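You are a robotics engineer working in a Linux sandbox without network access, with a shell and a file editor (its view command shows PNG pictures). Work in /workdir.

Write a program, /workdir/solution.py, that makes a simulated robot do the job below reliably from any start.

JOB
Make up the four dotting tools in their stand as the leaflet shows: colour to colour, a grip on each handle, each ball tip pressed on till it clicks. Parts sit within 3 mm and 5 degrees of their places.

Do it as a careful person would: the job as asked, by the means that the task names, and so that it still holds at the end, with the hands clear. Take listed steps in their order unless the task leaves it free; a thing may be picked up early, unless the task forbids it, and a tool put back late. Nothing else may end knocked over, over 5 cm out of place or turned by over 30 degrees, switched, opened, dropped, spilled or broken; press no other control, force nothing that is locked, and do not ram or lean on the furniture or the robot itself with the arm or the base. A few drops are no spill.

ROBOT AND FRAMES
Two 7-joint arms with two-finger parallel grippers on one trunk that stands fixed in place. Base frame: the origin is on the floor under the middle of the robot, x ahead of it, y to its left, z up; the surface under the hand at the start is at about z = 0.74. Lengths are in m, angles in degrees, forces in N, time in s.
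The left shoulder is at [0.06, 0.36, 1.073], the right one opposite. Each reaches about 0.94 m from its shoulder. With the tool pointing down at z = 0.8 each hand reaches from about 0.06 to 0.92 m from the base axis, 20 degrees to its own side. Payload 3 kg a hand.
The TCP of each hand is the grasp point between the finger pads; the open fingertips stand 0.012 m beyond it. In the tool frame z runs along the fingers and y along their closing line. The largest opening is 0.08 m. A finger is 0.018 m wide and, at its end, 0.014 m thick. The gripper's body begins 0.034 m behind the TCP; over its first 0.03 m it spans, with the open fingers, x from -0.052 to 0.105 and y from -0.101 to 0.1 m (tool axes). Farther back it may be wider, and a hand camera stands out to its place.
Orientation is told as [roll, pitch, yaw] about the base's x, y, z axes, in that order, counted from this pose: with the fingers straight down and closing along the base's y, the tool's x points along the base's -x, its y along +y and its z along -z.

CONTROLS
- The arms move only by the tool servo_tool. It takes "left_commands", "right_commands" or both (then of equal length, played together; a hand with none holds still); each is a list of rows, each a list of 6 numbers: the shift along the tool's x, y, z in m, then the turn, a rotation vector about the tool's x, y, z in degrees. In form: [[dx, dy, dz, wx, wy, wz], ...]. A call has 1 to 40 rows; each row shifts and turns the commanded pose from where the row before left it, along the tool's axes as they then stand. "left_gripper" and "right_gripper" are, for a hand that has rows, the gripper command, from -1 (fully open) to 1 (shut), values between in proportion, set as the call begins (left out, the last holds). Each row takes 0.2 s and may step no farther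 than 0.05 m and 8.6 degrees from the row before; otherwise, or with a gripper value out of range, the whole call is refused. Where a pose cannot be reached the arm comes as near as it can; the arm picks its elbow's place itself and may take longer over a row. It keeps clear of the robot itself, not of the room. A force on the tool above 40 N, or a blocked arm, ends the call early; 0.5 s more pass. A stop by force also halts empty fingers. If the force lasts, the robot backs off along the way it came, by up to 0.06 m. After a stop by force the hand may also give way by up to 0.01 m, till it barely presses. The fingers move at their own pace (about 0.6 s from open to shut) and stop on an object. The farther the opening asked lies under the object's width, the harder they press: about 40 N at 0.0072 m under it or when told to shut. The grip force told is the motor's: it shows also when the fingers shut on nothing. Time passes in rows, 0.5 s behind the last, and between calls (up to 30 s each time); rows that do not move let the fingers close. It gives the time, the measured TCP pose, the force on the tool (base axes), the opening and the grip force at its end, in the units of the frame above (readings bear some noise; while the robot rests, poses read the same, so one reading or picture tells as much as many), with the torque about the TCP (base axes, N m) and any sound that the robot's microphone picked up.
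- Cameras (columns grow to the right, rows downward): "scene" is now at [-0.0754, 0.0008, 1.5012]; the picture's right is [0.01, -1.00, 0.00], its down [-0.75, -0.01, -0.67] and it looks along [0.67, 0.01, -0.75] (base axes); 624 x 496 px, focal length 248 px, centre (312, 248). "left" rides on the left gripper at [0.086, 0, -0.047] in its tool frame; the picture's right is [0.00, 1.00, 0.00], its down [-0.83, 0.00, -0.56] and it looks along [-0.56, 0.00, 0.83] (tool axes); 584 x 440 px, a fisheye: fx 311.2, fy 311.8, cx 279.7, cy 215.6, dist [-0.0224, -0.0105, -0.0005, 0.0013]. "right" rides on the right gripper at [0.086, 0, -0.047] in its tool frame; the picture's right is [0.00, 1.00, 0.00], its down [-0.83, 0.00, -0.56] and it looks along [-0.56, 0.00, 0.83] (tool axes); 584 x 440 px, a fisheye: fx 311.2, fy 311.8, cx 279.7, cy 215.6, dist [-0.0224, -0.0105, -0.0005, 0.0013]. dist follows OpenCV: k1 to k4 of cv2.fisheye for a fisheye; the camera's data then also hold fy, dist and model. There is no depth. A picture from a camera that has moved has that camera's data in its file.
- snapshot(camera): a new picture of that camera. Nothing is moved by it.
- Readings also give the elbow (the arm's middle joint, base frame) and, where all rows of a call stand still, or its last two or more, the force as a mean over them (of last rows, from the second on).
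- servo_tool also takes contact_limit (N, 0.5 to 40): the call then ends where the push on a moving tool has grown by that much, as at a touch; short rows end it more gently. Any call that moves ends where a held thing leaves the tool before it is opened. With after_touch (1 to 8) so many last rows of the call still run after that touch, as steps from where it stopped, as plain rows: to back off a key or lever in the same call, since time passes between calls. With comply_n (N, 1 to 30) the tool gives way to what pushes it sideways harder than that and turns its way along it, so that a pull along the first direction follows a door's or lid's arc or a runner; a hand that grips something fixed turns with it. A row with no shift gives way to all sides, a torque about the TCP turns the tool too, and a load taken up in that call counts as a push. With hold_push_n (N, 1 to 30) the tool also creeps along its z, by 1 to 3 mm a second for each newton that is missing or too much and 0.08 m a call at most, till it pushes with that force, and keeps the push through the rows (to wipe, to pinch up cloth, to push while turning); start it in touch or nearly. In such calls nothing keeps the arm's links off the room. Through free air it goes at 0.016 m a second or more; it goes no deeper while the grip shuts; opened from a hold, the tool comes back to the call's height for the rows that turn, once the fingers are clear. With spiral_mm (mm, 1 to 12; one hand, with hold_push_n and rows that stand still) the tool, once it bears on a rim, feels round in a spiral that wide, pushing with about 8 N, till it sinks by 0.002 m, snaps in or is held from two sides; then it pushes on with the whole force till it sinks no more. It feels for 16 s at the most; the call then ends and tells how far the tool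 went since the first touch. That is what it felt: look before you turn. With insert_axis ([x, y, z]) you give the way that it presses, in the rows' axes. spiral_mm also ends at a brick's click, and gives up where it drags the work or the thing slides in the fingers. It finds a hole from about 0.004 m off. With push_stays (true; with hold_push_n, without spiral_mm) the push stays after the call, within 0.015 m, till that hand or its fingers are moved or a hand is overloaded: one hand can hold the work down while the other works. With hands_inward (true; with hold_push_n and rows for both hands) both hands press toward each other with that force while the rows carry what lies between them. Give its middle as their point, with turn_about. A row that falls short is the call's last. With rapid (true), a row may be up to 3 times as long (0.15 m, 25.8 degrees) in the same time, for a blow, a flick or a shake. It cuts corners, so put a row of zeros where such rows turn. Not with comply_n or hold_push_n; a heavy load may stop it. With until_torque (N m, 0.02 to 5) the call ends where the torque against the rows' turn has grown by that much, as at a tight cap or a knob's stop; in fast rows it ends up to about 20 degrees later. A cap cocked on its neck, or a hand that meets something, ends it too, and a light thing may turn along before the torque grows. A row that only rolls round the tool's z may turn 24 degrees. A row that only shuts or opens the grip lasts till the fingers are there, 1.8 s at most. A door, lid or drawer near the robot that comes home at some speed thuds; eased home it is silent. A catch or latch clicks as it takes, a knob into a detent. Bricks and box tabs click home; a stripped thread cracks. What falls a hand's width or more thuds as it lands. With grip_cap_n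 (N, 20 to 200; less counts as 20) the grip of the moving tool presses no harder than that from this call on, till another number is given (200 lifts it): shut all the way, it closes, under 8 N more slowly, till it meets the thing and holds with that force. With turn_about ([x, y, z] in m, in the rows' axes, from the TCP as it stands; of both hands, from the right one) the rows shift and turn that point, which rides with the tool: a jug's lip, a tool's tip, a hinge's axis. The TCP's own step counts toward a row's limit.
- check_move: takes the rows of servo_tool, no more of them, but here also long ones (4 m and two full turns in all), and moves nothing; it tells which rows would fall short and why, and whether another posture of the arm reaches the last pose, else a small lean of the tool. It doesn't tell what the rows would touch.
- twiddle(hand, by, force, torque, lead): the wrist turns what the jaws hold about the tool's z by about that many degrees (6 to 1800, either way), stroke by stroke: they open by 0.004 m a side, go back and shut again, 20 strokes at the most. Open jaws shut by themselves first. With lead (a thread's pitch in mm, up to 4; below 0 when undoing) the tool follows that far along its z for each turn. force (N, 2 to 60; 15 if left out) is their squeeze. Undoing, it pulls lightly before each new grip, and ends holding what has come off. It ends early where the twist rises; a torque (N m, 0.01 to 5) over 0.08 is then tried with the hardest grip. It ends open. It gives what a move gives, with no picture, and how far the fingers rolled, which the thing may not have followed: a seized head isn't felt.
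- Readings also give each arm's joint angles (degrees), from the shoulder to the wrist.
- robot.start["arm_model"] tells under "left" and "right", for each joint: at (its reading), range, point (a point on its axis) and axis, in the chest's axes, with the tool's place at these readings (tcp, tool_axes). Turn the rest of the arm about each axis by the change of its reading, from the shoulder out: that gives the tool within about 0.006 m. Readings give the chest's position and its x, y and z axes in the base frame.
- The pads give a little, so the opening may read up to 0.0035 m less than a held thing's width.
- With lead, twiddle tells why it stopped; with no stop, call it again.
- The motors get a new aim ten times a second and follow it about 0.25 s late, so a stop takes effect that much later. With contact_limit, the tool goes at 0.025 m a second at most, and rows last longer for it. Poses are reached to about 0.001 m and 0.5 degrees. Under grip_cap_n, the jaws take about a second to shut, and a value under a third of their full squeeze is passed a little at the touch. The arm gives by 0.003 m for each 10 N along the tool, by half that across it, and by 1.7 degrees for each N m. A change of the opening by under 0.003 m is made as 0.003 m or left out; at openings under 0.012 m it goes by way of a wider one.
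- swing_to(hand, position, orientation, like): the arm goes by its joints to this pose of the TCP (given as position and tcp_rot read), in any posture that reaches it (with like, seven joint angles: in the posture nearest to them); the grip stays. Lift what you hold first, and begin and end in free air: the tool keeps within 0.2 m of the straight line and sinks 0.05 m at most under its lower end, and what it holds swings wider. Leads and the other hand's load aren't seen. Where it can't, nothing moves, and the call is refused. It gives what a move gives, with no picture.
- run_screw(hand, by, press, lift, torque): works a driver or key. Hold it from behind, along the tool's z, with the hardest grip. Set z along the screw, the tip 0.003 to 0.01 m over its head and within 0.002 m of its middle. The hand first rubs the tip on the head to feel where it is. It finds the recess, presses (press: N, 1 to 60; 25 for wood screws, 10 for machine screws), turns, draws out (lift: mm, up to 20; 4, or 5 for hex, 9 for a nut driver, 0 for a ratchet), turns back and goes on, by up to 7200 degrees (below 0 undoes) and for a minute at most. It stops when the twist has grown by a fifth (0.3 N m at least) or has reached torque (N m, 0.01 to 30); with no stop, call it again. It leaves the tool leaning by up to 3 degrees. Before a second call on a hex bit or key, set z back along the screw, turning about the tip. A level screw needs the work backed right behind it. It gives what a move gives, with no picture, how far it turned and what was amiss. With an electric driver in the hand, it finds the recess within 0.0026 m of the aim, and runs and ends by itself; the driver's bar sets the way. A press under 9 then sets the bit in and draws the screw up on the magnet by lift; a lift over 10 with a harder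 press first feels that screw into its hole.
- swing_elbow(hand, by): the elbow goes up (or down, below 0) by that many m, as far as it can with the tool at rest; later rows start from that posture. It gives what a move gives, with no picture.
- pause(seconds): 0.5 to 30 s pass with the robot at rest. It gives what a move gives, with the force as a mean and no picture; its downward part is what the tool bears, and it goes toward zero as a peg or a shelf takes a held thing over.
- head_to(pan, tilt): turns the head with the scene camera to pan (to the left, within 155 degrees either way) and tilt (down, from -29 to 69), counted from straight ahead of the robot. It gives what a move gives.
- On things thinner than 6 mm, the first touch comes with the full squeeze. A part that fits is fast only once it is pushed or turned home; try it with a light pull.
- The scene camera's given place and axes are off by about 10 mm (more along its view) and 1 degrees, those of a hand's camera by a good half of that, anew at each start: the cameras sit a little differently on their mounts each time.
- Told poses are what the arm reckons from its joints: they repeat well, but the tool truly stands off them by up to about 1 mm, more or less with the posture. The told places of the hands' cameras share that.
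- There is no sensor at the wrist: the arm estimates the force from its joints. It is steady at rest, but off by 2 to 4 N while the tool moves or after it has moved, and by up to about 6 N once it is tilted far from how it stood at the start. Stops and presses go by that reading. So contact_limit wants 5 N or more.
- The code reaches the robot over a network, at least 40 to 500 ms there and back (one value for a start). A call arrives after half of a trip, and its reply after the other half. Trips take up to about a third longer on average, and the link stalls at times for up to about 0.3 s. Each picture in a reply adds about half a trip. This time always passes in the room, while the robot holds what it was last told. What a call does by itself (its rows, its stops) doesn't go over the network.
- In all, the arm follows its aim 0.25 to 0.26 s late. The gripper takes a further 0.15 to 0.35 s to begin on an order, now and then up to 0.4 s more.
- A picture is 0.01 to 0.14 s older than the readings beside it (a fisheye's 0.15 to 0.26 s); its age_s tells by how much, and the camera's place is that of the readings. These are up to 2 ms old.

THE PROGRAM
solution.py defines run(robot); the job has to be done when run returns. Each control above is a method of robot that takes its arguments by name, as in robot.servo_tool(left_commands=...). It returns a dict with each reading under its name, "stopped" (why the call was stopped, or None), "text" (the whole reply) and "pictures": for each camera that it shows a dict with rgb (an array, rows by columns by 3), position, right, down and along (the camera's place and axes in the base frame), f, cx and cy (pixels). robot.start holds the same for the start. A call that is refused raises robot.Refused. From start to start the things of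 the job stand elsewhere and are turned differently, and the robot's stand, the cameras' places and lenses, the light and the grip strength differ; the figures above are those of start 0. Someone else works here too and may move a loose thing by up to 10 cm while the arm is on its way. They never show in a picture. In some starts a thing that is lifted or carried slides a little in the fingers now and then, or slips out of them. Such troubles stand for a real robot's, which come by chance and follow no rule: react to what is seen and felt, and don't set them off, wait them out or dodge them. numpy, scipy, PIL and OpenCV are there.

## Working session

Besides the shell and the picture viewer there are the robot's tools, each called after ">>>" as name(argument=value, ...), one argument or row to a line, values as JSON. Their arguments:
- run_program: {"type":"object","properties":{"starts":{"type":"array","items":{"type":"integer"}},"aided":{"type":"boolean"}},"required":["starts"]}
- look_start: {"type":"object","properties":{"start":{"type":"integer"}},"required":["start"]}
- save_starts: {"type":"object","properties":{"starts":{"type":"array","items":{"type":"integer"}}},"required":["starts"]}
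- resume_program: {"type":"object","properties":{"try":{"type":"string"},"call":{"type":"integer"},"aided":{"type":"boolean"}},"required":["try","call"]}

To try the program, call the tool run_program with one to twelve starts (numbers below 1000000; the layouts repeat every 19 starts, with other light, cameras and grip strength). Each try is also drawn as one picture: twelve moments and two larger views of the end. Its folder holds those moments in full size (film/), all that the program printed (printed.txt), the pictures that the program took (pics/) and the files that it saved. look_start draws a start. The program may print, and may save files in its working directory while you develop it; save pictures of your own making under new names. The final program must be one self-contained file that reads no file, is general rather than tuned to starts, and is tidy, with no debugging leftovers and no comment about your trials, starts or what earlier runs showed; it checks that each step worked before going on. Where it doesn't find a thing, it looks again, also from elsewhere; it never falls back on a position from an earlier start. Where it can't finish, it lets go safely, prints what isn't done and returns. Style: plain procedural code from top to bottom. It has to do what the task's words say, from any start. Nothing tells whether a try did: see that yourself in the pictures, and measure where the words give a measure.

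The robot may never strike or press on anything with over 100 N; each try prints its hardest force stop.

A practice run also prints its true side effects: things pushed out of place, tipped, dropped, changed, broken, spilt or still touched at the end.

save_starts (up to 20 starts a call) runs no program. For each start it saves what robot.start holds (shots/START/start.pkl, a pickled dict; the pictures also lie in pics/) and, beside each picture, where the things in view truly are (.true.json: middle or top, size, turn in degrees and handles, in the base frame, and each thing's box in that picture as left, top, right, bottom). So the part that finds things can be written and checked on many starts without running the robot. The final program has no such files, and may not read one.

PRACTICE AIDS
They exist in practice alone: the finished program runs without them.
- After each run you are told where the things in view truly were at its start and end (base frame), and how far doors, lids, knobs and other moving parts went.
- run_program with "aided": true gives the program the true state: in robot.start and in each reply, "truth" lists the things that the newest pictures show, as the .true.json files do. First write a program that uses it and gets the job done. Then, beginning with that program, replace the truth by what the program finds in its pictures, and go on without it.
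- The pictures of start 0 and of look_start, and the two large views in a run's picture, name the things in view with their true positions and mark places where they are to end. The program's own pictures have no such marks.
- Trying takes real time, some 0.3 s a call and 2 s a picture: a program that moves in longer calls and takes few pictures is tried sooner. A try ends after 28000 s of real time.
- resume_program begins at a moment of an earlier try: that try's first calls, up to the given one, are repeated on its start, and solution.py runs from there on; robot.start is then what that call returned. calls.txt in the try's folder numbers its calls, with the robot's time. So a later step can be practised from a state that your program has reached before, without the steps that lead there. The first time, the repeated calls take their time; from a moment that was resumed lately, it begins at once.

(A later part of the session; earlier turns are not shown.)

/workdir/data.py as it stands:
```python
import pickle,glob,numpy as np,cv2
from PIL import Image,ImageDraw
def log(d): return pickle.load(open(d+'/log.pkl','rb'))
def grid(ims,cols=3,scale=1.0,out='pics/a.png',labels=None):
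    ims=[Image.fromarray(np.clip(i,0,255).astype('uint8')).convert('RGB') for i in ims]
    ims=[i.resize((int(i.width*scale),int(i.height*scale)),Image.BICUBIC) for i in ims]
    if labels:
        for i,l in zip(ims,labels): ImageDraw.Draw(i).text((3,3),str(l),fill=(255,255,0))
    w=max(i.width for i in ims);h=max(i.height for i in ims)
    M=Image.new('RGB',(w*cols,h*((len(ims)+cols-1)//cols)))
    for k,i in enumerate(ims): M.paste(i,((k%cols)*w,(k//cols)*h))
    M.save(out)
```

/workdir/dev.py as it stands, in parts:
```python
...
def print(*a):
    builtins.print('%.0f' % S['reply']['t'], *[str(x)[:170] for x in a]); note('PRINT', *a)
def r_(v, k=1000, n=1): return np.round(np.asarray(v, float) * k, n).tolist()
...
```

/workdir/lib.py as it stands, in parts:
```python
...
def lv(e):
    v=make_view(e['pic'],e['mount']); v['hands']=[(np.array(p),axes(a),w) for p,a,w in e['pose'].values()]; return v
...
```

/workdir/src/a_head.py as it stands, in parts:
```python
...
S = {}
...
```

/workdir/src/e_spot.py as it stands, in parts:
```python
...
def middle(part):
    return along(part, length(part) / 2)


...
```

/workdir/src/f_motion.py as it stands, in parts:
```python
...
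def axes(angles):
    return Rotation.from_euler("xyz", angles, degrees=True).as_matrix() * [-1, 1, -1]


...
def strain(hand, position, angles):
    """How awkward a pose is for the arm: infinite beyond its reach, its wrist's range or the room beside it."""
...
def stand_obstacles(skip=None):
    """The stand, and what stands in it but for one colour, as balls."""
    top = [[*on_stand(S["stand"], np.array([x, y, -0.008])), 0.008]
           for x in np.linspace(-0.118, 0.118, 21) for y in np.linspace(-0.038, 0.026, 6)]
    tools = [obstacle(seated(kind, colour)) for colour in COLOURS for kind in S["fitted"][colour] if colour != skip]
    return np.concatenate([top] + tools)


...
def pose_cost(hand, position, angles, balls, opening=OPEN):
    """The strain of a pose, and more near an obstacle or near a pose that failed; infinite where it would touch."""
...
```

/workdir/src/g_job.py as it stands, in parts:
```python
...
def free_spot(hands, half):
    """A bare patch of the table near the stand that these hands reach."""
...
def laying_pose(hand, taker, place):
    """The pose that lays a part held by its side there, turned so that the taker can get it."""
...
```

```bash
cd /workdir; ls runs | tail -30; cat show.py; cat dev.py; cat exp_slip.py; tail -40 runs/020_start3/out.txt | cut -c1-260
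```

```text
014_start1
014_start2
014_start4
014_start5
014_start6
015_start0
015_start1
016_start1
016_start2
016_start4
017_start1
018_start12
018_start2
018_start3
018_start4
018_start5
018_start6
019_start7
020_start0
020_start10
020_start11
020_start13
020_start14
020_start16
020_start17
020_start3
020_start4
020_start5
020_start8
020_start9
import sys,re
d,t0,t1=sys.argv[1],float(sys.argv[2]),float(sys.argv[3])
pat=sys.argv[4] if len(sys.argv)>4 else None
for l in open(f'runs/{d}/out.txt'):
    t=float(l.split()[0])
    if t0<=t<=t1:
        l=re.sub(r'"(left|right) joints allow[^"]*",? ?','',l.rstrip()).replace('[]','').replace(', ',',').replace('.0,',',').replace('.0]',']').replace('fit_part<','').replace('move<','')
        if pat is None or re.search(pat,l): print(l[:230])


# ---- development logging
import pickle, sys, traceback, builtins
LOG, OUT = [], []
def note(*a):
    OUT.append('%6.1f ' % S['reply']['t'] + ' '.join(map(str, a)))
def print(*a):
    builtins.print('%.0f' % S['reply']['t'], *[str(x)[:170] for x in a]); note('PRINT', *a)
def r_(v, k=1000, n=1): return np.round(np.asarray(v, float) * k, n).tolist()
def chain(k=2): return '<'.join(f.name for f in traceback.extract_stack()[:-k][::-1][:4] if f.name not in ('<lambda>', '<listcomp>', '<genexpr>'))
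class Spy:
    def __init__(s, r): s.r = r; s.start = r.start; s.Refused = r.Refused
    def __getattr__(s, name):
        def call(**k):
            r = getattr(s.r, name)(**k)
            if name == 'snapshot':
                LOG.append(dict(tag=chain(3), hand=k['camera'], pic=r['pictures'][k['camera']], truth=r.get('truth'), t=S['reply']['t'],
                                mount=S['mount'].get(k['camera']), hold=S['hold'], stand=S['stand'], fitted={c: list(v) for c, v in S['fitted'].items()},
                                pose={h: (S['reply'][h + '_position'], S['reply'][h + '_tcp_rot'], S['reply'][h + '_grip_width']) for h in SIDE}))
                note('PIC', len(LOG) - 1, k['camera'], LOG[-1]['tag'])
                if r.get('truth') and S['hold']:
                    p = to_room(S['hold']['hand'], S['hold']); c = [t for t in r['truth'] if p['kind'] in t['name'] and 'tray' not in t['name']]
                    if c:
                        t = min(c, key=lambda t: np.linalg.norm(t['centre'] - middle(p))); note('TRUTH held err', r_(middle(p) - t['centre']), 'tilt', t['tilt'])
            else:
                ex = [l[:150] for l in r['text'].split('\n') if l and not l.startswith(('t:', 'left_', 'right_', 'chest', 'head', 'stops so far'))]
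                h = 'left' if 'left_commands' in k or k.get('hand') == 'left' else 'right'
                if h == 'right': ex += ['ELBOW %.3f' % r['right_elbow'][1]] * (r['right_elbow'][1] < -0.41)
                if name == 'check_move': note('check', ex)
                else: OUT.append('%6.1f   %s %s %s %s j%s F%s w%s %s %s' % (r['t'], name[:5], h[0], r_(r[h + '_position']), r[h + '_tcp_rot'], r_(r[h + '_joint angles'], 1, 0), r[h + '_contact_force'], r_(r[h + '_grip_width']), chain(), ex or ''))
            return r
        return call
def _wrap(name, show):
    f = globals()[name]
    def g(*a, **k):
        r = f(*a, **k)
        note(name.upper(), show(r, *a, **k)); return r
    globals()[name] = g
def _p(p): return '%s %s base%s axis%s m=%.2f s=%.1f' % (p['kind'], p['colour'], r_(p['base']), r_(p['axis'], 57.3), p.get('match', -1), p.get('stray', -1))
def _fp(r, views, guess, *a, **k): return chain() + ' n%d ' % len(views) + _p(r) + ' d' + str(r_(r['base'] - guess['base']))
_fit_part = fit_part
def fit_part(views, guess, *a, **k):
    r = _fit_part(views, guess, *a, **k)
    if not any(f.name in ('spot', 'check_hold', 'close_in') for f in traceback.extract_stack()): note('FIT', _fp(r, views, guess))
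    return r
_wrap('spot', lambda r, v, kind, c, *a: '%s %s ' % (kind, c) + str([(r_(middle(p), 1000, 0), round(p['match'], 2), is_upright(p)) for p in r[:6]]).replace('np.float64', '').replace('np.', ''))
_wrap('solve_mount', lambda r, *a: '%s %s stand %s misfit %.2f' % (r_(r[0][:3]), r_(r[0][3:], 57.3, 2), np.round(r[1], 4), r[2]))
_wrap('fit_stand', lambda r, *a: r and '%s %.2f n=%d' % (r_(r[0][:3]), r[0][3], len(r[1])))
_wrap('choose_grasp', lambda r, *a: (round(float(r[0]), 1), ' '.join(str(v if isinstance(v, str) else round(float(v), 2)) for v in r[2].values()), _p(r[1])))
_wrap('check_hold', lambda r, *a: _p(S['hold']) + ' slid %.1f' % (1000 * (-S['hold']['base'] @ S['hold']['axis'] - S['hold']['grasped'])))
_wrap('close_in', lambda r, *a: _p(r[0]))
_wrap('height_over_seat', lambda r, *a: r_(r))
_wrap('shows_seated', lambda r, *a: r)
_fit_on = fit_on
def fit_on(kind, colour):
    note('=====', kind, colour); return _fit_on(kind, colour)
_run = run
def run(robot):
    try: _run(Spy(robot))
    finally:
        pickle.dump(LOG, open('log.pkl', 'wb')); open('out.txt', 'w').write('\n'.join(OUT))


# ---- experiment: let parts go once on their way, then carry on
def _drop(hand, chance, lo, hi):
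    key = S['job']; done = S.setdefault('dropped', set())
    rng = S.setdefault('rng', np.random.default_rng(int(abs(S['stand'][3]) * 1000) % 100000))
    if key in done or rng.random() > chance: return
    done.add(key)
    p, a = S['aim'][hand]; goal = hole(S['stand'], key[1]); z = max(0.93, min(p[2], 0.98))
    u = rng.uniform(lo, hi)
    def at(u):
        if u < 0: return np.r_[p[:2], z + u / 0.5 * (z - p[2])]
        return np.r_[p[:2] + u * (goal[:2] - p[:2]), z]
    a2 = a + [rng.uniform(-10, 10), rng.uniform(0, 15), 0] if abs(a[1]) < 30 else np.array([0, 15, a[2]])
    park(OTHER[hand])
    if u > 0: move(hand, [(at(0), a)])
    move(hand, [(at(u), a2)])
    note('DROPPING', key, r_(at(u)))
    move(hand, [(at(min(u + 0.15, 1)), a2)] * 5, OPEN)
    move(hand, [S['aim'][hand]] * 4, 0.0)
    raise Setback('DROP')
def take(part, grasp, views, _f=take):
    _f(part, grasp, views); _drop(grasp['hand'], EARLY[S['job'][0]], -0.5, 0.5)
def seat(colour, yaw, _f=seat):
    _drop(S['hold']['hand'], LATE[S['job'][0]], 0.55, 1.0); _f(colour, yaw)
def fit_on(kind, colour, _f=fit_on):
    if (kind, colour) in S.setdefault('seen', set()): return
    S['job'] = kind, colour; S['seen'].add((kind, colour))
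    return _f(kind, colour)
ATTEMPTS = 5
EARLY = dict(handle=0.2, grip=0.15, tip=0.15)
LATE = dict(handle=0.25, grip=0.4, tip=0.6)
def lookouts(*a, _f=lookouts):
    for r in _f(*a):
        if S['reply']['t'] > 1350: raise SystemError('cap')
        yield r
def run(robot, _f=run):
    try: _f(robot)
    except SystemError: print('CAPPED', S['job'])
 169.1 TRUTH held err [-0.2, 0.7, 0.5] tilt 102
 169.1 CHECK_HOLD handle blue base[51.3, -0.1, 5.3] axis[-57.2, 0.5, -2.5] m=0.65 s=1.1 slid 0.0
 175.9   servo l [855.8, 229.0, 933.2] [0.1, 0.8, -172.1] j[4.0, 73.0, 24.0, 23.0, -23.0, 85.0, -159.0] F[1.0, 0.4, 0.4] w11.8 move<travel<set_down<bring ['left hand out of reach, approached as far as the arm can: row 23 (row 23: the arm is stretched; short by
 175.9 PRINT blue handle: the left hand did not get there
 178.2   pause r [519.9, -389.9, 999.9] [0.0, -0.1, 0.1] j[-16.0, -10.0, 13.0, 141.0, 3.0, 49.0, -6.0] F[1.6, -0.9, 1.3] w30.2 recover<fit_on<fit_on<fit_on 
 179.6   servo r [519.9, -389.9, 999.9] [0.0, -0.1, 0.1] j[-16.0, -10.0, 13.0, 141.0, 3.0, 49.0, -6.0] F[1.6, -0.9, 1.3] w30.2 move<set_jaws<recover<fit_on ["right joints allow a turn about the tool's z of: [130.0, -200.0]"]
 181.5   servo l [853.2, 229.1, 965.1] [0.0, 1.0, -172.6] j[6.0, 66.0, 11.0, 29.0, -10.0, 84.0, -161.0] F[1.9, -1.0, -1.2] w11.8 move<shift<recover<fit_on ['left hand out of reach, approached as far as the arm can: row 5 (row 5: the arm is stretched; short by 
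 187.2   servo l [519.9, 389.0, 999.3] [0.1, 0.0, 0.1] j[2.0, -9.0, -6.0, 141.0, -2.0, 49.0, -2.0] F[2.0, -0.2, -0.2] w11.8 move<travel<park<recover ["left joints allow a turn about the tool's z of: [210.0, -120.0]"]
 190.6   servo l [730.2, 68.3, 980.0] [-0.2, 14.8, 0.3] j[19.0, 53.0, 6.0, 50.0, 2.0, 92.0, 23.0] F[1.4, -1.9, 2.1] w11.8 move<travel<lookouts<lookouts ["left joints allow a turn about the tool's z of: [240.0, -100.0]"]
 190.6 PIC 32 left lookouts<lookouts<free_spot<set_down
 190.6 TRUTH held err [-0.4, 0.6, 0.2] tilt 102
 192.9   servo l [689.2, -12.6, 980.7] [-0.2, 14.8, 0.3] j[25.0, 51.0, 7.0, 52.0, 2.0, 90.0, 30.0] F[0.1, -2.4, 0.9] w11.8 move<travel<lookouts<lookouts ["left joints allow a turn about the tool's z of: [250.0, -90.0]"]
 192.9 PIC 33 left lookouts<lookouts<free_spot<set_down
 192.9 TRUTH held err [-0.4, 0.7, 0.9] tilt 102
 192.9 PIC 34 left set_down<bring<fit_on<fit_on
 192.9 TRUTH held err [-0.4, 0.7, 0.9] tilt 102
 192.9 CHECK_HOLD handle blue base[51.3, -0.1, 5.3] axis[-57.2, 0.5, -2.5] m=0.65 s=1.1 slid 0.0
 199.6   servo l [856.9, 236.0, 931.6] [0.1, 0.6, -175.5] j[4.0, 70.0, 17.0, 28.0, -16.0, 82.0, -163.0] F[-0.2, -1.0, 0.6] w11.8 move<travel<set_down<bring ['left hand out of reach, approached as far as the arm can: row 23 (row 23: the arm is stretched; short 
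 199.6 PRINT blue handle: the left hand did not get there
 201.9   pause r [519.9, -389.9, 1000.2] [0.0, -0.1, 0.1] j[-16.0, -10.0, 13.0, 141.0, 3.0, 49.0, -6.0] F[2.4, -0.8, 2.7] w30.2 recover<fit_on<fit_on<fit_on 
 203.4   servo r [519.9, -389.9, 1000.2] [0.0, -0.1, 0.1] j[-16.0, -10.0, 13.0, 141.0, 3.0, 49.0, -6.0] F[2.4, -0.8, 2.7] w30.2 move<set_jaws<recover<fit_on ["right joints allow a turn about the tool's z of: [130.0, -200.0]"]
 204.9   servo l [854.9, 236.4, 951.1] [0.1, 0.6, -176.0] j[4.0, 70.0, 17.0, 26.0, -16.0, 85.0, -164.0] F[-0.1, -0.7, 0.2] w11.8 move<shift<recover<fit_on ['left hand out of reach, approached as far as the arm can: row 3 (row 3: the arm is stretched; short by 
 209.6   swing l [520.2, 390.1, 999.9] [-0.1, 0.0, -0.4] j[-2.0, -9.0, -1.0, 141.0, -0.0, 49.0, -4.0] F[0.6, -1.5, 0.8] w11.8 swing_back<recover<fit_on<fit_on 
 213.1   servo l [731.7, 69.3, 979.9] [0.1, 15.0, 0.4] j[17.0, 54.0, 9.0, 48.0, -1.0, 93.0, 24.0] F[-0.4, -2.1, 3.2] w11.8 move<travel<lookouts<lookouts ["left joints allow a turn about the tool's z of: [240.0, -100.0]"]
 213.1 PIC 35 left lookouts<lookouts<free_spot<set_down
 213.1 TRUTH held err [-0.9, 0.6, 1.1] tilt 102
 215.5   servo l [690.0, -11.5, 979.5] [0.1, 15.1, 0.4] j[23.0, 52.0, 10.0, 50.0, -1.0, 91.0, 31.0] F[0.8, -0.6, 2.7] w11.8 move<travel<lookouts<lookouts ["left joints allow a turn about the tool's z of: [250.0, -90.0]"]
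 215.5 PIC 36 left lookouts<lookouts<free_spot<set_down
 215.5 TRUTH held err [-0.6, 0.8, 0.7] tilt 102
 215.5 PIC 37 left set_down<fit_on<fit_on<fit_on
 215.5 TRUTH held err [-0.6, 0.8, 0.7] tilt 102
 215.5 CHECK_HOLD handle blue base[51.3, -0.1, 5.3] axis[-57.2, 0.5, -2.5] m=0.65 s=1.1 slid 0.0
 222.1   servo l [857.3, 237.2, 931.1] [0.1, 0.7, -175.5] j[2.0, 72.0, 24.0, 26.0, -23.0, 83.0, -163.0] F[-0.2, -1.1, -0.3] w11.8 move<travel<set_down<fit_on ['left hand out of reach, approached as far as the arm can: row 23 (row 23: the arm is stretched; shor
 222.1 PRINT Stopped: the left hand did not get there
 224.5   pause r [519.9, -389.9, 1000.2] [0.0, -0.1, 0.1] j[-16.0, -10.0, 13.0, 141.0, 3.0, 49.0, -6.0] F[1.3, -0.6, 2.4] w30.2 recover<run<run<run 
 225.9   servo r [519.9, -389.9, 1000.2] [0.0, -0.1, 0.1] j[-16.0, -10.0, 13.0, 141.0, 3.0, 49.0, -6.0] F[1.2, -0.6, 2.5] w30.2 move<set_jaws<recover<run ["right joints allow a turn about the tool's z of: [130.0, -200.0]"]
 227.5   servo l [854.8, 237.5, 955.1] [0.1, 0.7, -176.0] j[4.0, 70.0, 20.0, 26.0, -19.0, 85.0, -164.0] F[1.1, -0.2, -0.8] w11.8 move<shift<recover<run ['left hand out of reach, approached as far as the arm can: row 4 (row 4: the arm is stretched; short by 0.0
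 228.7   servo l [854.5, 237.4, 960.4] [0.1, 0.8, -176.0] j[3.0, 68.0, 20.0, 29.0, -18.0, 84.0, -164.0] F[-0.1, -2.0, 1.3] w11.8 move<travel<park<recover ["left joints allow a turn about the tool's z of: [40.0, -290.0]"]
 234.5   servo l [519.5, 388.9, 1000.8] [0.4, 0.2, -0.1] j[-2.0, -10.0, -1.0, 140.0, -1.0, 49.0, -3.0] F[-0.2, -0.9, 0.2] w11.8 move<travel<park<recover ["left joints allow a turn about the tool's z of: [210.0, -120.0]"]
 234.5 PRINT Not done: red handle, red grip, red tip, yellow handle, yellow grip, yellow tip, green handle, green grip, green tip, blue handle, blue grip, blue tip
```

```bash
cd /workdir; cat src/b_camera.py src/c_stand.py src/d_outline.py
```

```text
# ---------------------------------------------------------------- cameras

def make_view(picture, mount):
    """A hand camera's picture, with the camera's place corrected for how it really sits on its mount."""
    u, _, v = np.linalg.svd(np.column_stack([picture["right"], picture["down"], picture["along"]]))
    view = dict(picture, told=(np.array(picture["position"], float), u @ v))
    view["rgb"] = cv2.GaussianBlur(picture["rgb"].astype(np.float32), (0, 0), 0.6)
    return remounted(view, mount)


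def remounted(view, mount):
    position, frame = view["told"]
    return dict(view, position=position + frame @ mount[:3], frame=frame @ turn(mount[3:]))


def project(view, points):
    q = (points - view["position"]) @ view["frame"]
    r = np.hypot(q[..., 0], q[..., 1]) + 1e-12
    angle = np.minimum(np.arctan2(r, q[..., 2]), 1.5)
    k, square = view["dist"], angle * angle
    scale = angle * (1 + square * (k[0] + square * (k[1] + square * (k[2] + square * k[3])))) / r
    return np.stack([view["cx"] + view["f"] * scale * q[..., 0], view["cy"] + view["fy"] * scale * q[..., 1]], -1)


def in_picture(view, pixels, margin=3):
    height, width = view["rgb"].shape[:2]
    u, v = pixels[..., 0], pixels[..., 1]
    inside_lens = np.hypot(u - view["cx"], v - view["cy"]) < view["f"] - margin
    return (u > margin) & (u < width - 1 - margin) & (v > margin) & (v < height - 1 - margin) & inside_lens


def sample(image, pixels):
    """The image's values at an array of pixel places of any shape."""
    flat = pixels.reshape(-1, 2).astype(np.float32)
    padded = np.pad(flat, ((0, 1024 - len(flat) % 1024), (0, 0))).reshape(-1, 1024, 2)
    values = cv2.remap(image, padded, None, cv2.INTER_LINEAR).reshape((-1,) + image.shape[2:])
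    return values[:len(flat)].reshape(pixels.shape[:-1] + image.shape[2:])


def plane_grid(centre, half, cell):
    """Points of a level square round centre; the first index runs along x, the second along y."""
    steps = np.arange(-round(half / cell), round(half / cell) + 1) * cell
    return centre + np.stack(np.meshgrid(steps, steps, [0.0], indexing="ij"), -1)[:, :, 0]


def purity(rgb, colour):
    """How far the colour's own channels stand out above the others, as a share of the brightness."""
    r, g, b = rgb[..., 0], rgb[..., 1], rgb[..., 2]
    if colour == "red":
        lead = r - np.maximum(g, b)
    elif colour == "yellow":
        lead = np.minimum(r, g) - b
    elif colour == "green":
        lead = g - np.maximum(r, b)
    elif colour == "blue":
        lead = b - np.maximum(r, g)
    else:
        lead = rgb.min(-1) - rgb.max(-1)
    return lead / (np.maximum(np.maximum(r, g), b) + 12)


def likeness(rgb, colour):
    """From 0 to 1: how much these pixels look like that paint."""
    low, high = PURITY[colour]
    return np.clip((purity(rgb, colour) - low) / (high - low), 0, 1)


# ---------------------------------------------------------------- the stand
# Its pose is (x, y, z, yaw): the middle of the row of holes, and the direction from red to blue.

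def on_stand(stand, points):
    return stand[:3] + points @ turn(UP * np.radians(stand[3])).T


def hole(stand, colour):
    return on_stand(stand, np.array([(COLOURS.index(colour) - 1.5) * HOLE_PITCH, 0, 0]))


def over_stand(point, margin):
    x, y, _ = (point - S["stand"][:3]) @ turn(UP * np.radians(S["stand"][3]))
    return abs(x) < 0.125 + margin and abs(y + 0.006) < 0.04 + margin


def flower_dots():
    """Every painted dot: its place on the stand, its radius and the number of its colour."""
    dots = [(np.array([(i - 1.5) * HOLE_PITCH, 0, 0]) + ring * heading(first + k * 360 / count), size, i)
            for i in range(4) for count, ring, first, size in FLOWER for k in range(count)]
    return [np.array(column) for column in zip(*dots)]


def stand_guess(view, around, half):
    """The best match for the row of four flowers near a place."""
    cell = 0.002
    grid = plane_grid(np.r_[around[:2], STAND_TOP], half, cell)
    top = sample(view["rgb"], project(view, grid))
    distance = np.linalg.norm(plane_grid(np.zeros(3), 0.032, cell), axis=-1)
    ring, rest = (distance > 0.009) & (distance < 0.022), (distance > 0.025) & (distance < 0.032)
    kernel = (ring / ring.sum() - rest / rest.sum()).astype(np.float32)
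    maps = [cv2.filter2D(likeness(top, colour), -1, kernel) for colour in COLOURS]
    roots = [np.sqrt(np.maximum(cv2.dilate(m, np.ones((5, 5))), 0)) for m in maps]
    best = (-1, 0, 0)
    for yaw in range(0, 360, 3):
        total = 0
        for i, root in enumerate(roots):
            dx, dy = np.round(heading(yaw)[:2] * (i - 1.5) * HOLE_PITCH / cell)
            total = total + cv2.warpAffine(root, np.array([[1, 0, -dy], [0, 1, -dx]]), root.shape, flags=cv2.INTER_NEAREST)
        best = max(best, (total.max(), yaw, total.argmax()))
    stand = np.r_[grid.reshape(-1, 3)[best[2]], best[1]]
    pixels, seen = [], []
    for colour, strength in zip(COLOURS, maps):
        near = np.where(np.linalg.norm(grid - hole(stand, colour), axis=-1) < 0.014, strength, 0)
        weight = np.maximum(near - 0.8 * near.max(), 0)[..., None]
        if near.max() > 0.15:
            pixels.append(project(view, (grid * weight).sum((0, 1)) / weight.sum()))
            seen.append([(COLOURS.index(colour) - 1.5) * HOLE_PITCH, 0, 0])
    if len(seen) < 2:
        return None
    return stand_through(view, stand, np.array(seen), np.array(pixels), 2.0)


def stand_through(view, stand, points, pixels, noise):
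    """The stand's pose that puts these of its points on these pixels."""
    def misfit(x):
        return np.r_[(project(view, on_stand(x, points)) - pixels).ravel() / noise, (x[2] - STAND_TOP) / 0.01]
    return least_squares(misfit, stand, loss="cauchy", x_scale=[1e-3, 1e-3, 1e-3, 1]).x


def measure_dots(view, stand):
    """The dots that show near where this pose puts them: their places on the stand, and their pixels."""
    places, sizes, numbers = flower_dots()
    patch = plane_grid(np.zeros(3), 1.2, 0.15).reshape(-1, 3)
    spread = np.linalg.norm(patch, axis=1)
    window = np.clip((1.2 - spread) / 0.15, 0, 1)
    bright = view["rgb"].max(2)
    found = places.copy()
    for _ in range(10):
        values = sample(bright, project(view, on_stand(stand, found[:, None] + sizes[:, None, None] * patch)))
        weight = np.maximum(values - 0.55 * np.percentile(values, 90, axis=1, keepdims=True), 0) * window + 1e-6
        found = found + 1.5 * sizes[:, None] * (weight @ patch) / weight.sum(1, keepdims=True)
    pixels = project(view, on_stand(stand, found))
    core, rim = values[:, spread < 0.6].mean(1), values[:, (spread > 1.05) & (spread < 1.25)].mean(1)
    paint = sample(view["rgb"], pixels)
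    painted = np.choose(numbers, [likeness(paint, colour) for colour in COLOURS]) > 0.3
    good = in_picture(view, pixels, 8) & painted & (rim < 0.85 * core) & (np.linalg.norm(found - places, axis=1) < 0.003)
    return places[good], pixels[good]


def fit_stand(view, stand):
    """Refines a pose on the dots. Gives it with the dots that agree, or None if too few do."""
    for noise in (1.0, 0.5, 0.3):
        points, pixels = measure_dots(view, stand)
        if len(points) < 16:
            return None
        stand = stand_through(view, stand, points, pixels, noise)
    agree = np.linalg.norm(project(view, on_stand(stand, points)) - pixels, axis=1) < 1.5
    if agree.sum() < max(16, 0.6 * len(points)) or np.ptp(points[agree, 0]) < 0.06 or abs(stand[2] - STAND_TOP) > 0.02:
        return None
    return stand, points[agree], pixels[agree]


def find_stand(view, around, half):
    guess = stand_guess(view, around, half)
    return None if guess is None else fit_stand(view, guess)


def solve_mount(sightings, stand):
    """How a camera sits on its hand, from several views of the stand. Gives the mount, the stand and the misfit."""
    def misfit(x):
        level = turn(np.r_[x[10:], 0])
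        rows = [project(remounted(view, x[:6]), x[6:9] + (on_stand(x[6:10], points) - x[6:9]) @ level) - pixels
                for view, points, pixels in sightings]
        return np.r_[np.concatenate(rows).ravel() / 0.3, x[:3] / 0.005, x[3:6] / 0.015, (x[8] - STAND_TOP) / 0.0002, x[10:] / 0.001]
    fit = least_squares(misfit, np.r_[np.zeros(6), stand, 0, 0], x_scale=[1e-3] * 9 + [0.3, 1e-3, 1e-3])
    return fit.x[:6], fit.x[6:10], 0.3 * np.median(np.abs(fit.fun))


# ---------------------------------------------------------------- the parts' shapes, and fitting them to pictures
# A part is a dict: kind, colour, base (the middle of its lower end) and axis (toward its upper end).

def profile(part):
    """The part's turned outline: rows of height, radius and whether the stretch up to the next row is painted."""
    if part["kind"] == "handle":
        rows = HANDLE
    elif part["kind"] == "grip":
        rows = GRIP
    else:
        radius = BALL_RADIUS[part["colour"]]
        rows = TIP + [(TIP_STEM + radius * (1 + np.sin(a)), radius * np.cos(a), 0) for a in np.radians(np.arange(-45, 91, 22.5))]
    return np.array(rows, float) * [0.001, 0.001, 1]


def length(part):
    return profile(part)[-1, 0]


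def radius_at(part, height):
    return np.interp(height, *profile(part)[:, :2].T)


def along(part, height):
    return part["base"] + height * part["axis"]


def across(axis, toward):
    """A frame whose z is the axis and whose x points as nearly as it can the given way."""
    x = unit(toward - axis * (toward @ axis))
    return np.column_stack([x, np.cross(axis, x), axis])


def outline(part, view):
    """Points on the part's edges as this view shows them, with the edges' directions and whether paint ends there."""
    shape = profile(part)
    frame = across(part["axis"], view["position"] - part["base"] + 1e-6)
    eye = (view["position"] - part["base"]) @ frame
    steps = np.diff(shape[:, :2], axis=0)
    normals = unit(np.column_stack([steps[:, 0], -steps[:, 1]]))
    points, tangents, painted = [], [], []

    def facing(i, angle):
        return normals[i, 0] * (eye[0] * np.cos(angle) - shape[i, 1]) + normals[i, 1] * (eye[2] - shape[i, 0]) > 0

    for i, (height, radius, paint) in enumerate(shape[:-1]):
        if i > 0:
            angle = np.linspace(-np.pi, np.pi, max(8, int(radius / 0.0002)), endpoint=False)
            below, above = facing(i - 1, angle), facing(i, angle)
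            angle = angle[(below != above) | (below & above & (shape[i - 1, 2] != paint))]
            points.append(np.column_stack([radius * np.cos(angle), radius * np.sin(angle), np.full(len(angle), height)]))
            tangents.append(np.column_stack([-np.sin(angle), np.cos(angle), np.zeros(len(angle))]))
            painted.append(np.full(len(angle), 1 in (paint, shape[i - 1, 2])))
        count = int(np.linalg.norm(steps[i]) / 0.0016)
        if count and normals[i, 0] > 0.1:
            cosine = (radius - normals[i, 1] * (eye[2] - height) / normals[i, 0]) / max(eye[0], 1e-6)
            for angle in np.arccos(cosine) * np.array([-1, 1]) if abs(cosine) < 1 else []:
                lift = np.array([[0, 0, 1], [np.cos(angle), np.sin(angle), 0]])
                points.append((shape[i, :2] + (np.arange(count)[:, None] + 0.5) / count * steps[i]) @ lift)
                tangents.append(np.tile(unit(steps[i] @ lift), (count, 1)))
                painted.append(np.full(count, paint == 1))
    points, tangents, painted = (np.concatenate(column) for column in (points, tangents, painted))
    ray = points[:, None] + unit(eye - points)[:, None] * np.geomspace(0.0004, 0.08, 30)[:, None]
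    inside = np.hypot(ray[..., 0], ray[..., 1]) < np.interp(ray[..., 2], shape[:, 0], shape[:, 1], 0, 0) - 0.0001
    points, tangents = part["base"] + points @ frame.T, tangents @ frame.T
    shown = ~inside.any(1) & ~hidden(view, points) & in_picture(view, project(view, points))
    if part.get("sunk"):
        shown &= (points - part["base"]) @ part["axis"] > part["sunk"]
    return points[shown], tangents[shown], painted[shown]


def hidden(view, points):
    """Which points lie behind a finger."""
    blocked = np.zeros(len(points), bool)
    for position, frame, opening in view["hands"]:
        start, way = (view["position"] - position) @ frame, (points - view["position"]) @ frame + 1e-9
        inner = opening / 2 - 0.001
        for side in (-1, 1):
            for low, high in (((-0.01, inner, -0.009), (0.01, inner + 0.016, 0.013)), ((-0.012, inner + 0.005, -0.04), (0.012, inner + 0.03, -0.005))):
                cuts = np.sort([(np.multiply(corner, (1, side, 1)) - start) / way for corner in (low, high)], axis=0)
                enter, leave = cuts[0].max(1), cuts[1].min(1)
                blocked |= (enter < leave) & (enter < 1) & (leave > 0)
    return blocked


def edges_near(part, view, reach):
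    """For each point of the outline, the likeliest edge within reach pixels: points, normals, pixels and strengths."""
    points, tangents, painted = outline(part, view)
    pixels = project(view, points)
    run = unit(project(view, points + 1e-4 * tangents) - pixels)
    normals = run[:, ::-1] * [1, -1]
    offsets = np.arange(-reach - 3, reach + 3.01, 0.5)
    line = pixels[:, None] + normals[:, None] * offsets[:, None]
    values = sum(sample(view["rgb"], line + run[:, None] * k) for k in (-1, 0, 1)) / 3
    contrast = np.linalg.norm(values[:, 7:-3] - values[:, 3:-7], axis=2) / (15 + np.linalg.norm(values, axis=2).mean(1, keepdims=True))
    if painted.any():
        paint = likeness(values, part["colour"])
        contrast = contrast * np.where(painted[:, None], 0.15 + np.abs(paint[:, 10:] - paint[:, :-10]), 1)
    offsets = offsets[5:-5]
    peak = (contrast[:, 1:-1] >= contrast[:, :-2]) & (contrast[:, 1:-1] >= contrast[:, 2:])
    best = 1 + np.argmax(peak * np.sqrt(contrast[:, 1:-1]) * np.exp(-(offsets[1:-1] / reach) ** 2), axis=1)
    rows = np.arange(len(points))
    before, top, after = (contrast[rows, best + k] for k in (-1, 0, 1))
    shift = offsets[best] + np.clip(0.25 * (after - before) / (2 * top - before - after + 1e-6), -0.25, 0.25)
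    strength = peak[rows, best - 1] * top ** 2 / (top ** 2 + 0.08 ** 2)
    return points, normals, pixels + normals * shift[:, None], strength, shift


def fit_part(views, guess, sideways, spread, pivot=0.0, starts=((0, 0, 0, 0, 0),)):
    """Moves a guessed part till its outline lies on the pictures' edges.

    spread tells how far off the guess may be: sideways, across that, along the axis (m, at the height pivot),
    and in its lean sideways and across that (radians). The result's "match" is the share of its outline that shows.
    """
    frame, spread = across(guess["axis"], sideways), np.array(spread, float)

    def posed(x):
        shift = x * spread
        axis = unit(frame @ np.r_[shift[3:], 1])
        return dict(guess, base=along(guess, pivot) + frame @ shift[:3] - pivot * axis, axis=axis)

    fits = []
    for start in starts:
        x = np.array(start, float)
        for reach in (7, 5, 4, 3, 2, 2):
            part, slopes, gaps, strengths = posed(x), [], [], []
            for view in views:
                points, normals, _, strength, shift = edges_near(part, view, reach)
                arm = points - along(part, pivot)
                moves = [np.tile(frame[:, k], (len(points), 1)) for k in range(3)] + [np.cross(frame[:, 1], arm), np.cross(arm, frame[:, 0])]
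                slopes.append(np.column_stack([((project(view, points + 1e-5 * m) - project(view, points)) * normals).sum(1) / 1e-5 for m in moves]))
                gaps.append(shift)
                strengths.append(strength)
            slopes, gaps, strengths = np.concatenate(slopes) * spread, np.concatenate(gaps), np.concatenate(strengths)
            step = np.zeros(5)
            for scale in (reach, reach / 2, reach / 4):
                weight = strengths / (1 + ((gaps - slopes @ step) / scale) ** 2) ** 2 / EDGE_NOISE ** 2
                step = np.linalg.solve(slopes.T @ (weight[:, None] * slopes) + np.eye(5), slopes.T @ (weight * gaps) - x)
            x = x + step
        match = (strengths * np.exp(-(gaps - slopes @ step) ** 2)).sum() / max(len(gaps), 20)
        fits.append(dict(posed(x), match=match, support=(match - 0.25) * len(gaps), stray=np.linalg.norm(x)))
    return max(fits, key=lambda fit: fit["match"] - 0.003 * fit["stray"] ** 2)


def fit_still(view, part):
    """Tells how well one view shows a part just where it is thought to be."""
    spread = [0.0004, 0.0004, 0.0004, 0.004, 0.004]
    return fit_part([view], part, view["frame"][:, 0], spread, length(part) / 2)["match"]
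```

```bash
cd /workdir; cat src/e_spot.py; cat lib.py t32.py t33.py t29.py
```

```text
# ---------------------------------------------------------------- spotting loose parts

def upright(kind, colour, place, floor):
    return dict(kind=kind, colour=colour, base=np.r_[place[:2], floor], axis=UP)


def lying(kind, colour, place, height, yaw):
    """A part on its side, with this height of its own at that place."""
    return dict(kind=kind, colour=colour, base=place - height * heading(yaw), axis=heading(yaw))


def is_upright(part):
    return part["axis"][2] > 0.7


def middle(part):
    return along(part, length(part) / 2)


def end_for_end(part):
    return dict(part, base=along(part, length(part)), axis=-part["axis"])


def tip_guesses(colour, collar):
    """The ways that a tip may stand or lie with its collar there."""
    return [upright("tip", colour, collar, collar[2] - 0.007)] + [lying("tip", colour, collar, 0.008, yaw) for yaw in range(0, 360, 30)]


def paint_guesses(view, kind, colour, around, half):
    """Guesses from patches of that colour which have about the size of a handle's body or a tip's collar."""
    grid = plane_grid(around + UP * 0.009, half, 0.001)
    pixels = project(view, grid)
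    patches = np.uint8((likeness(sample(view["rgb"], pixels), colour) > 0.4) & in_picture(view, pixels))
    if around[2] < STAND_TOP:
        patches = cv2.morphologyEx(patches, cv2.MORPH_CLOSE, np.ones((3, 3)))
    else:
        patches = cv2.morphologyEx(patches, cv2.MORPH_OPEN, cv2.getStructuringElement(cv2.MORPH_ELLIPSE, (10, 10)))
    count, labels, stats, _ = cv2.connectedComponentsWithStats(patches)
    smallest, largest, longest = (300, 2200, 0.09) if kind == "handle" else (35, 600, 0.04)
    guesses = []
    for label in 1 + np.flatnonzero(stats[1:, cv2.CC_STAT_AREA] > smallest):
        points = grid[labels == label]
        centre = points.mean(0)
        sizes, directions = np.linalg.eigh(np.cov(points[:, :2].T))
        extent = np.sqrt(12 * sizes[1])
        if len(points) > largest or extent > longest:
            continue
        if kind == "handle":
            foot = centre + (extent / 2 - 0.009) * heading(bearing(view["position"] - centre))
            guesses.append(upright(kind, colour, foot, around[2] - 0.004))
            guesses += [lying(kind, colour, centre + UP * 0.002, 0.031, bearing(directions[:, 1]) + flip) for flip in (0, 180)]
        else:
            guesses += [guess for guess in tip_guesses(colour, centre - UP * 0.002) if is_upright(guess) or len(points) > 130]
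    return guesses


def peaks(strength, least, most):
    """The places of a map's highest peaks."""
    places = np.argwhere((strength == cv2.dilate(strength, np.ones((11, 11)))) & (strength > least))
    return sorted(map(tuple, places), key=lambda place: -strength[place])[:most]


def ring_guesses(view, around, half):
    """Guesses from grey rings with a dark middle, as the top of a standing grip is."""
    grid = plane_grid(around + UP * 0.029, half, 0.001)
    pixels = project(view, grid)
    top = sample(view["rgb"], pixels)
    grey, tone = np.log(top.min(2) + 8), np.log(top.max(2) + 8)
    ring = [cv2.warpAffine(grey, np.c_[np.eye(2), 6.8 * heading(a)[:2]], grey.shape) for a in range(0, 360, 30)]
    strength = (np.sort(ring, axis=0)[1] - cv2.GaussianBlur(tone, (0, 0), 1.8)) * in_picture(view, pixels, 12)
    return [upright("grip", "grey", grid[place], around[2]) for place in peaks(strength, 0.12, 16)]


def ribbing(view, grid, yaws):
    """For each yaw, a map of how clearly the ribs of a grip that lies that way show."""
    pixels = project(view, grid)
    tone = np.log(sample(view["rgb"], pixels).mean(2) + 8)
    fine = np.clip((tone - cv2.GaussianBlur(tone, (0, 0), 1.5)) / 0.03, -1, 1) * in_picture(view, pixels)
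    phases = [np.float32(2 * np.pi / RIB_PITCH * (grid @ heading(yaw))) for yaw in yaws]
    return np.array([np.hypot(*(cv2.GaussianBlur(fine * wave(phase), (0, 0), 5) for wave in (np.cos, np.sin))) for phase in phases])


def rib_guesses(view, around, half):
    grid, yaws = plane_grid(around + UP * 0.014, half, 0.001), range(-84, 91, 12)
    maps = ribbing(view, grid, yaws)
    return [lying("grip", "grey", grid[place] - UP * 0.006, 0.0144, yaws[maps.argmax(0)[place]]) for place in peaks(maps.max(0), 0.24, 5)]


def fit_loose(views, guess, slack):
    """Fits a part that stands or lies by itself, from a guess that may be off by slack."""
    if is_upright(guess):
        sideways, spread = heading(0), [slack, slack, 0.003, 0.006, 0.006]
        nudges = [(0, 0, 0, 0, 0), (1, 0, 0, 0, 0), (-1, 0, 0, 0, 0), (0, 1, 0, 0, 0), (0, -1, 0, 0, 0)]
    else:
        sideways, spread = np.cross(UP, guess["axis"]), [slack, 0.005, slack, 2 * slack / length(guess), slack / length(guess)]
        nudges = [(0, 0, 0, 0, 0), (0, 0, 1, 0, 0), (0, 0, -1, 0, 0), (0, -1.5, 0, 0, 0)]
    return fit_part(views, guess, sideways, spread, length(guess) / 3, nudges)


def paint_share(view, part, darkest=0):
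    """How much of a handle's body, a grip or a tip's collar has its colour in this view."""
    top, radius = profile(part)[3, :2]
    frame = across(part["axis"], view["position"] - part["base"])
    heights = np.linspace(part.get("sunk", 0) + 0.003, top - 0.002, 8)
    points = [radius * heading(angle) + UP * height for angle in range(-40, 41, 20) for height in heights]
    rgb = sample(view["rgb"], project(view, part["base"] + np.array(points) @ frame.T))
    return (likeness(rgb, part["colour"]) * (rgb.max(1) > darkest)).mean()


def shows(view, part):
    """Whether this view shows a loose part just there: its outline, its colour and a lying grip's ribs.

    Among the dots on the stand's top, its colour has to be unbroken by the black between them.
    """
    if part["kind"] == "grip" and not is_upright(part):
        if ribbing(view, plane_grid(middle(part) + UP * 0.007, 0.015, 0.001), [bearing(part["axis"])]).max() < 0.15:
            return False
    if over_stand(middle(part), 0):
        top = on_stand(S["stand"], plane_grid(np.zeros(3), 0.03, 0.002) * [4, 1, 1])
        black = np.percentile(sample(view["rgb"], project(view, top)).max(2), 25)
        return fit_still(view, part) > CLEAR_LYING and paint_share(view, part, 1.7 * black) > 0.85
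    return fit_still(view, part) > FAINT[part["kind"]] and paint_share(view, part) > 0.3


def has_room(part, on_top):
    """Whether a loose part can be there: off the stand, or else on its top and clear of the handles in it."""
    handles = [hole(S["stand"], colour) for colour in COLOURS if S["fitted"][colour]]
    return over_stand(middle(part), 0) == on_top and all(apart(along(part, 0.008), handle) > 0.011 for handle in handles)


def spot(views, kind, colour, around, half):
    """The loose parts of this sort that all the views agree on, near a place on a tray's or the stand's level."""
    on_top, glimpses = around[2] >= STAND_TOP, []
    for view in views:
        if kind == "grip":
            guesses = ring_guesses(view, around, half) + rib_guesses(view, around, half)
        else:
            guesses = paint_guesses(view, kind, colour, around, half)
        glimpses += [fit_loose([view], guess, 0.003) for guess in guesses if has_room(guess, on_top)]
    fits = [fit_loose(views, glimpse, 0.003) for glimpse in distinct(glimpses, 0.005) if glimpse["match"] > FAINT[kind]]
    parts = [part for part in fits if has_room(part, on_top) and all(shows(view, part) for view in views)]
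    return distinct(parts, 0.015 if kind == "grip" else 0.05)


def woodwork(views, part):
    """The points round a part at which all the views show bare wood, as a tray's rim and cradles are."""
    grid = plane_grid(np.r_[middle(part)[:2], TABLE + 0.009], 0.08, 0.002).reshape(-1, 3)
    red, _, blue = np.array([sample(view["rgb"], project(view, grid)) for view in views]).T
    warmth = (red - blue) / (red + 12)
    own = np.linalg.norm(grid[:, None, :2] - obstacle(part)[:, :2], axis=2).min(1) < 0.009
    return grid[((warmth > 0.2) & (warmth < 0.65)).all(1) & ~own]


def distinct(parts, spacing):
    """The best supported of any parts that lie nearer together than spacing."""
    kept = []
    for part in sorted(parts, key=lambda part: -part["support"]):
        if all(apart(middle(part), middle(other)) > spacing for other in kept):
            kept.append(part)
    return kept
import glob
for f in sorted(glob.glob('/workdir/src/*.py')): exec(compile(open(f).read(),f,'exec'))
from data import *
import time
RUNS=sorted(glob.glob('/workdir/runs/00[789]*'))
def tru(e,name):
    L=[t for t in e['truth'] if t['name']==name]
    return L[0] if L else None
MOUNT=pickle.load(open('/workdir/mounts.pkl','rb'))
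def vw(d,e): return make_view(e['pic'],MOUNT[d,e['hand']])
def side(v,p,ax,s0,s1,w=0.014,res=0.0001,raw=None):
    n=unit(np.cross(ax,p+ax*(s0+s1)/2-v['position']))
    P=p+np.arange(s1,s0,-res)[:,None,None]*ax+np.arange(-w,w,res)[None,:,None]*n
    uv=project(v,P).astype('float32')
    im=cv2.remap(v['rgb'] if raw is None else raw,uv[...,0],uv[...,1],cv2.INTER_CUBIC).astype('float32')
    return 255*(np.clip(im,0,255)/255)**0.7
def axes_(a): return Rotation.from_euler('xyz',a,degrees=True).as_matrix()@np.diag([-1.,1,-1])
def vw(d,e):
    v=make_view(e['pic'],MOUNT[d,e['hand']])
    v['hands']=[(np.array(p),axes_(a),w) for p,a,w in e['pose'].values()]
    return v
def draw(v,parts,s=3,pad=25,box=None):
    P=[project(v,outline(p,v)[0]) for p in parts];A=np.concatenate(P)
    if box is None:
        lo=np.maximum(A.min(0)-pad,0).astype(int);hi=(A.max(0)+pad).astype(int)
    else: lo,hi=np.array(box[:2]),np.array(box[2:])
    im=v['rgb'][lo[1]:hi[1],lo[0]:hi[0]];im=255*(im/max(120,np.percentile(im,99))).clip(0,1)**0.7
    im=cv2.resize(im,None,fx=s,fy=s,interpolation=cv2.INTER_CUBIC).clip(0,255).astype('uint8')
    for p,c in zip(P,[(255,0,255),(0,255,255),(255,255,0)]*9):
        for q in p: cv2.circle(im,tuple(np.round(((q-lo+.5)*s-.5)*16).astype(int)),14,c,-1,cv2.LINE_AA,4)
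    return im
def truepart(t):
    n=t['name'];kind='handle' if 'handle' in n else 'grip' if 'grip' in n else 'tip'
    p=dict(kind=kind,colour=None if kind=='grip' else n.split()[0])
    p['axis']=UP*np.cos(np.radians(t['tilt']))+heading(t['yaw']-90)*np.sin(np.radians(t['tilt']))
    p['base']=np.array(t['centre'])-p['axis']*length(p)/2
    return p
def nearest(e,name,p=None):
    if p is None: p=np.array(e['pose'][e['hand']][0])
    L=[t for t in e['truth'] if t['name']==name]
    return min(L,key=lambda t:np.linalg.norm(np.array(t['centre'])-p)) if L else None
np.set_printoptions(precision=2,suppress=True,linewidth=200)
def lv(e):
    v=make_view(e['pic'],e['mount']); v['hands']=[(np.array(p),axes(a),w) for p,a,w in e['pose'].values()]; return v
def held(e):
    p,a,_=e['pose'][e['hold']['hand']]; h=e['hold']; return dict(h,base=np.array(p)+axes(a)@h['base'],axis=axes(a)@h['axis'])
from lib import *
import sys
for arg in sys.argv[1:]:
    d,t,k,c=arg.split(':');L=log('runs/'+d)
    i=max(i for i,e in enumerate(L) if e['t']<=float(t) and 'lookouts' in e['tag'])
    V=[lv(L[i-1]),lv(L[i])];S.update(stand=L[i]['stand'],fitted=L[i]['fitted'],failed=[])
    near=np.array(L[i]['pose'][L[i]['hand']][0]);near[2]=TRAY_FLOOR;cc='grey' if k=='grip' else c
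    t0=time.time()
    P=[p for p in spot(V,k,cc,near,0.24) if not is_upright(p)]+spot(V,k,cc,np.r_[S['stand'][:2],STAND_TOP],0.14)
    if not P: print('none',arg);continue
    p=P[0];S['wood']=woodwork(V,p) if middle(p)[2]<STAND_TOP else np.zeros((0,3));B=obstacles_round(V,p);t1=time.time()
    r=choose_grasp(p,c,B);print(arg,middle(p)*1000,'%.2f'%p['match'],round(r[0],1),{k:v if isinstance(v,str) else round(float(v),2) for k,v in r[2].items()},'%.1fs %.1fs'%(t1-t0,time.time()-t1))
from lib import *
import sys
d,t0,t1=sys.argv[1],float(sys.argv[2]),float(sys.argv[3]);c=np.array(eval(sys.argv[4]))
L=log('runs/'+d);ims=[];lab=[]
for i,e in enumerate(L):
    if t0<=e['t']<=t1 and 'lookouts' in e['tag']:
        v=lv(e);g=plane_grid(c,0.06,0.0006);px=project(v,g)
        if not in_picture(v,project(v,c)): continue
        ims.append((255*(sample(v['rgb'],px)/255)**0.7).clip(0,255).astype('uint8'));lab.append('%d %.0f'%(i,e['t']))
grid(ims[:16],8,1,labels=lab)
from lib import *
import sys
L=log('runs/'+sys.argv[1])
ims=[];lab=[]
for t in sys.argv[2:]:
    i=max(i for i,e in enumerate(L) if e['t']<=float(t)+0.05)
    ims.append(L[i]['pic']['rgb'][120:400,120:440]);lab.append('%d %s'%(i,t))
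grid(ims,4,1.25,labels=lab)
```

```bash
cd /workdir; python3 show.py 020_start3 0 176 'PRINT|=====|CHOOSE|DROP|CHECK_HOLD|SOLVE' | tail -30; cat > t35.py <<'E'
from lib import *
L=log('runs/020_start3')
e=L[34];S.update(stand=e['stand'],fitted=e['fitted'],failed=[],hold=e['hold'])
print(S['stand'],e['hold'])
V=[lv(L[32]),lv(L[33])]
def lookouts(*a): yield V,None
for hands in ({'left'},{'left','right'}):
    p=free_spot(hands,0.065);print(hands,p*1000)
    for tk in hands: print(laying_pose('left',tk,p))
    hold=S['hold']
    for yaw in range(-180,181,30):
        a=np.array([0,0,yaw]);pos=np.r_[(p-axes(a)@middle(hold))[:2],0.756]
        print(yaw,strain('left',pos,a),pose_cost('left',pos,a,stand_obstacles()),strain('left',np.r_[pos[:2],0.93],a))
E
python3 t35.py
```

```text
  26.9 SOLVE_MOUNT [-0.5,1.7,-12.5] [0.13,0.32,0.28] stand [8.62200e-01 2.10000e-02 7.78000e-01 9.40481e+01] misfit 0.11
  46.4 SOLVE_MOUNT [0.3,-0.4,2.8] [-0.56,-0.15,0.05] stand [8.60700e-01 1.93000e-02 7.78000e-01 9.35796e+01] misfit 0.11
  46.4 ===== handle blue
  57.3 CHOOSE_GRASP (11.2,'left pinch 0.0 2.8 0.58','handle blue base[653.1,271.9,754.3] axis[57.2,2.8,-0.1] m=0.58 s=0.4')
  75.0 CHECK_HOLD handle blue base[42.1,-0.5,2.4] axis[-57.3,0.7,0.4] m=0.60 s=0.3 slid 0.0
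  76.7 DROPPING ('handle','blue') [694.9,274.2,818.9]
  80.8 PRINT blue handle: DROP
  97.8 CHOOSE_GRASP (11.1,'left pinch 0.0 -5.18 0.5','handle blue base[625.1,276.8,756.4] axis[57.1,-5.2,1.1] m=0.67 s=0.4')
 115.7 CHECK_HOLD handle blue base[51.3,-0.1,5.3] axis[-57.2,0.5,-2.5] m=0.65 s=1.1 slid 0.0
 123.0 CHECK_HOLD handle blue base[51.3,-0.1,5.3] axis[-57.2,0.5,-2.5] m=0.65 s=1.1 slid 0.0
 130.1 PRINT blue handle: the left hand did not get there
 146.0 CHECK_HOLD handle blue base[51.3,-0.1,5.3] axis[-57.2,0.5,-2.5] m=0.65 s=1.1 slid 0.0
 152.9 PRINT blue handle: the left hand did not get there
 169.1 CHECK_HOLD handle blue base[51.3,-0.1,5.3] axis[-57.2,0.5,-2.5] m=0.65 s=1.1 slid 0.0
 175.9 PRINT blue handle: the left hand did not get there
[ 0.86  0.02  0.78 93.58] {'kind': 'handle', 'colour': 'blue', 'base': array([ 0.05, -0.  ,  0.01]), 'axis': array([-1.  ,  0.01, -0.04]), 'match': np.float64(0.648976796014668), 'support': np.float64(193.1047692710993), 'stray': np.float64(1.0798562406165104), 'hand': 'left', 'width': 0.012, 'opening': 0.0221, 'tilt': np.float64(0.0), 'grasped': np.float64(0.05144438270627803), 'doubts': 5, 'makeshift': True}Traceback (most recent call last):
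  File "/workdir/t35.py", line 8, in <module>
    p=free_spot(hands,0.065);print(hands,p*1000)
  File "/workdir/src/g_job.py", line 370, in free_spot
    for views, place in lookouts(np.array([S["stand"][0] - 0.06, 0.0])):
                        ~~~~~~~~^^^^^^^^^^^^^^^^^^^^^^^^^^^^^^^^^^^^^^^
  File "/workdir/src/g_job.py", line 19, in lookouts
    park(OTHER[hand])
    ~~~~^^^^^^^^^^^^^
  File "/workdir/src/f_motion.py", line 118, in park
    if np.linalg.norm(S["aim"][hand][0] - place) > 0.02:
                      ~^^^^^^^
KeyError: 'aim'
```

```bash
cd /workdir; sed -i 's/^def lookouts(\*a): yield V,None/import lib\nlib.lookouts=lambda *a:[(V,None)]/' t35.py; python3 t35.py
```

```text
[ 0.86  0.02  0.78 93.58] {'kind': 'handle', 'colour': 'blue', 'base': array([ 0.05, -0.  ,  0.01]), 'axis': array([-1.  ,  0.01, -0.04]), 'match': np.float64(0.648976796014668), 'support': np.float64(193.1047692710993), 'stray': np.float64(1.0798562406165104), 'hand': 'left', 'width': 0.012, 'opening': 0.0221, 'tilt': np.float64(0.0), 'grasped': np.float64(0.05144438270627803), 'doubts': 5, 'makeshift': True}
{'left'} [860.72 240.   740.  ]
(array([0.86, 0.24, 0.75]), array([   0.,    0., -180.]))
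-180 inf inf inf
-150 inf inf inf
-120 inf inf inf
-90 inf inf inf
-60 inf inf inf
-30 inf inf inf
0 inf inf inf
30 inf inf inf
60 inf inf inf
90 inf inf inf
120 inf inf inf
150 inf inf inf
180 inf inf inf
{'left', 'right'} [680.72  60.   740.  ]
(array([0.68, 0.06, 0.75]), array([  0.,   0., -30.]))
(array([0.68, 0.06, 0.75]), array([ 0.,  0., 30.]))
-180 0.770996626298557 0.770996626298557 0.770996626298557
-150 0.620820512015904 0.620820512015904 0.620820512015904
-120 0.47069965101180467 0.47069965101180467 0.47069965101180467
-90 0.32066640039576605 0.32066640039576605 0.32066640039576605
-60 0.1707295135944894 0.1707295135944894 0.17072951359448932
-30 0.02087195116665119 0.02087195116665119 0.02087195116665119
0 0.12894442558352984 0.12894442558352984 0.12894442558352984
30 0.27876866294926367 0.27876866294926367 0.27876866294926367
60 0.9398431912333658 0.9398431912333658 0.9398431912333658
90 inf inf inf
120 inf inf inf
150 inf inf inf
180 inf inf inf
```

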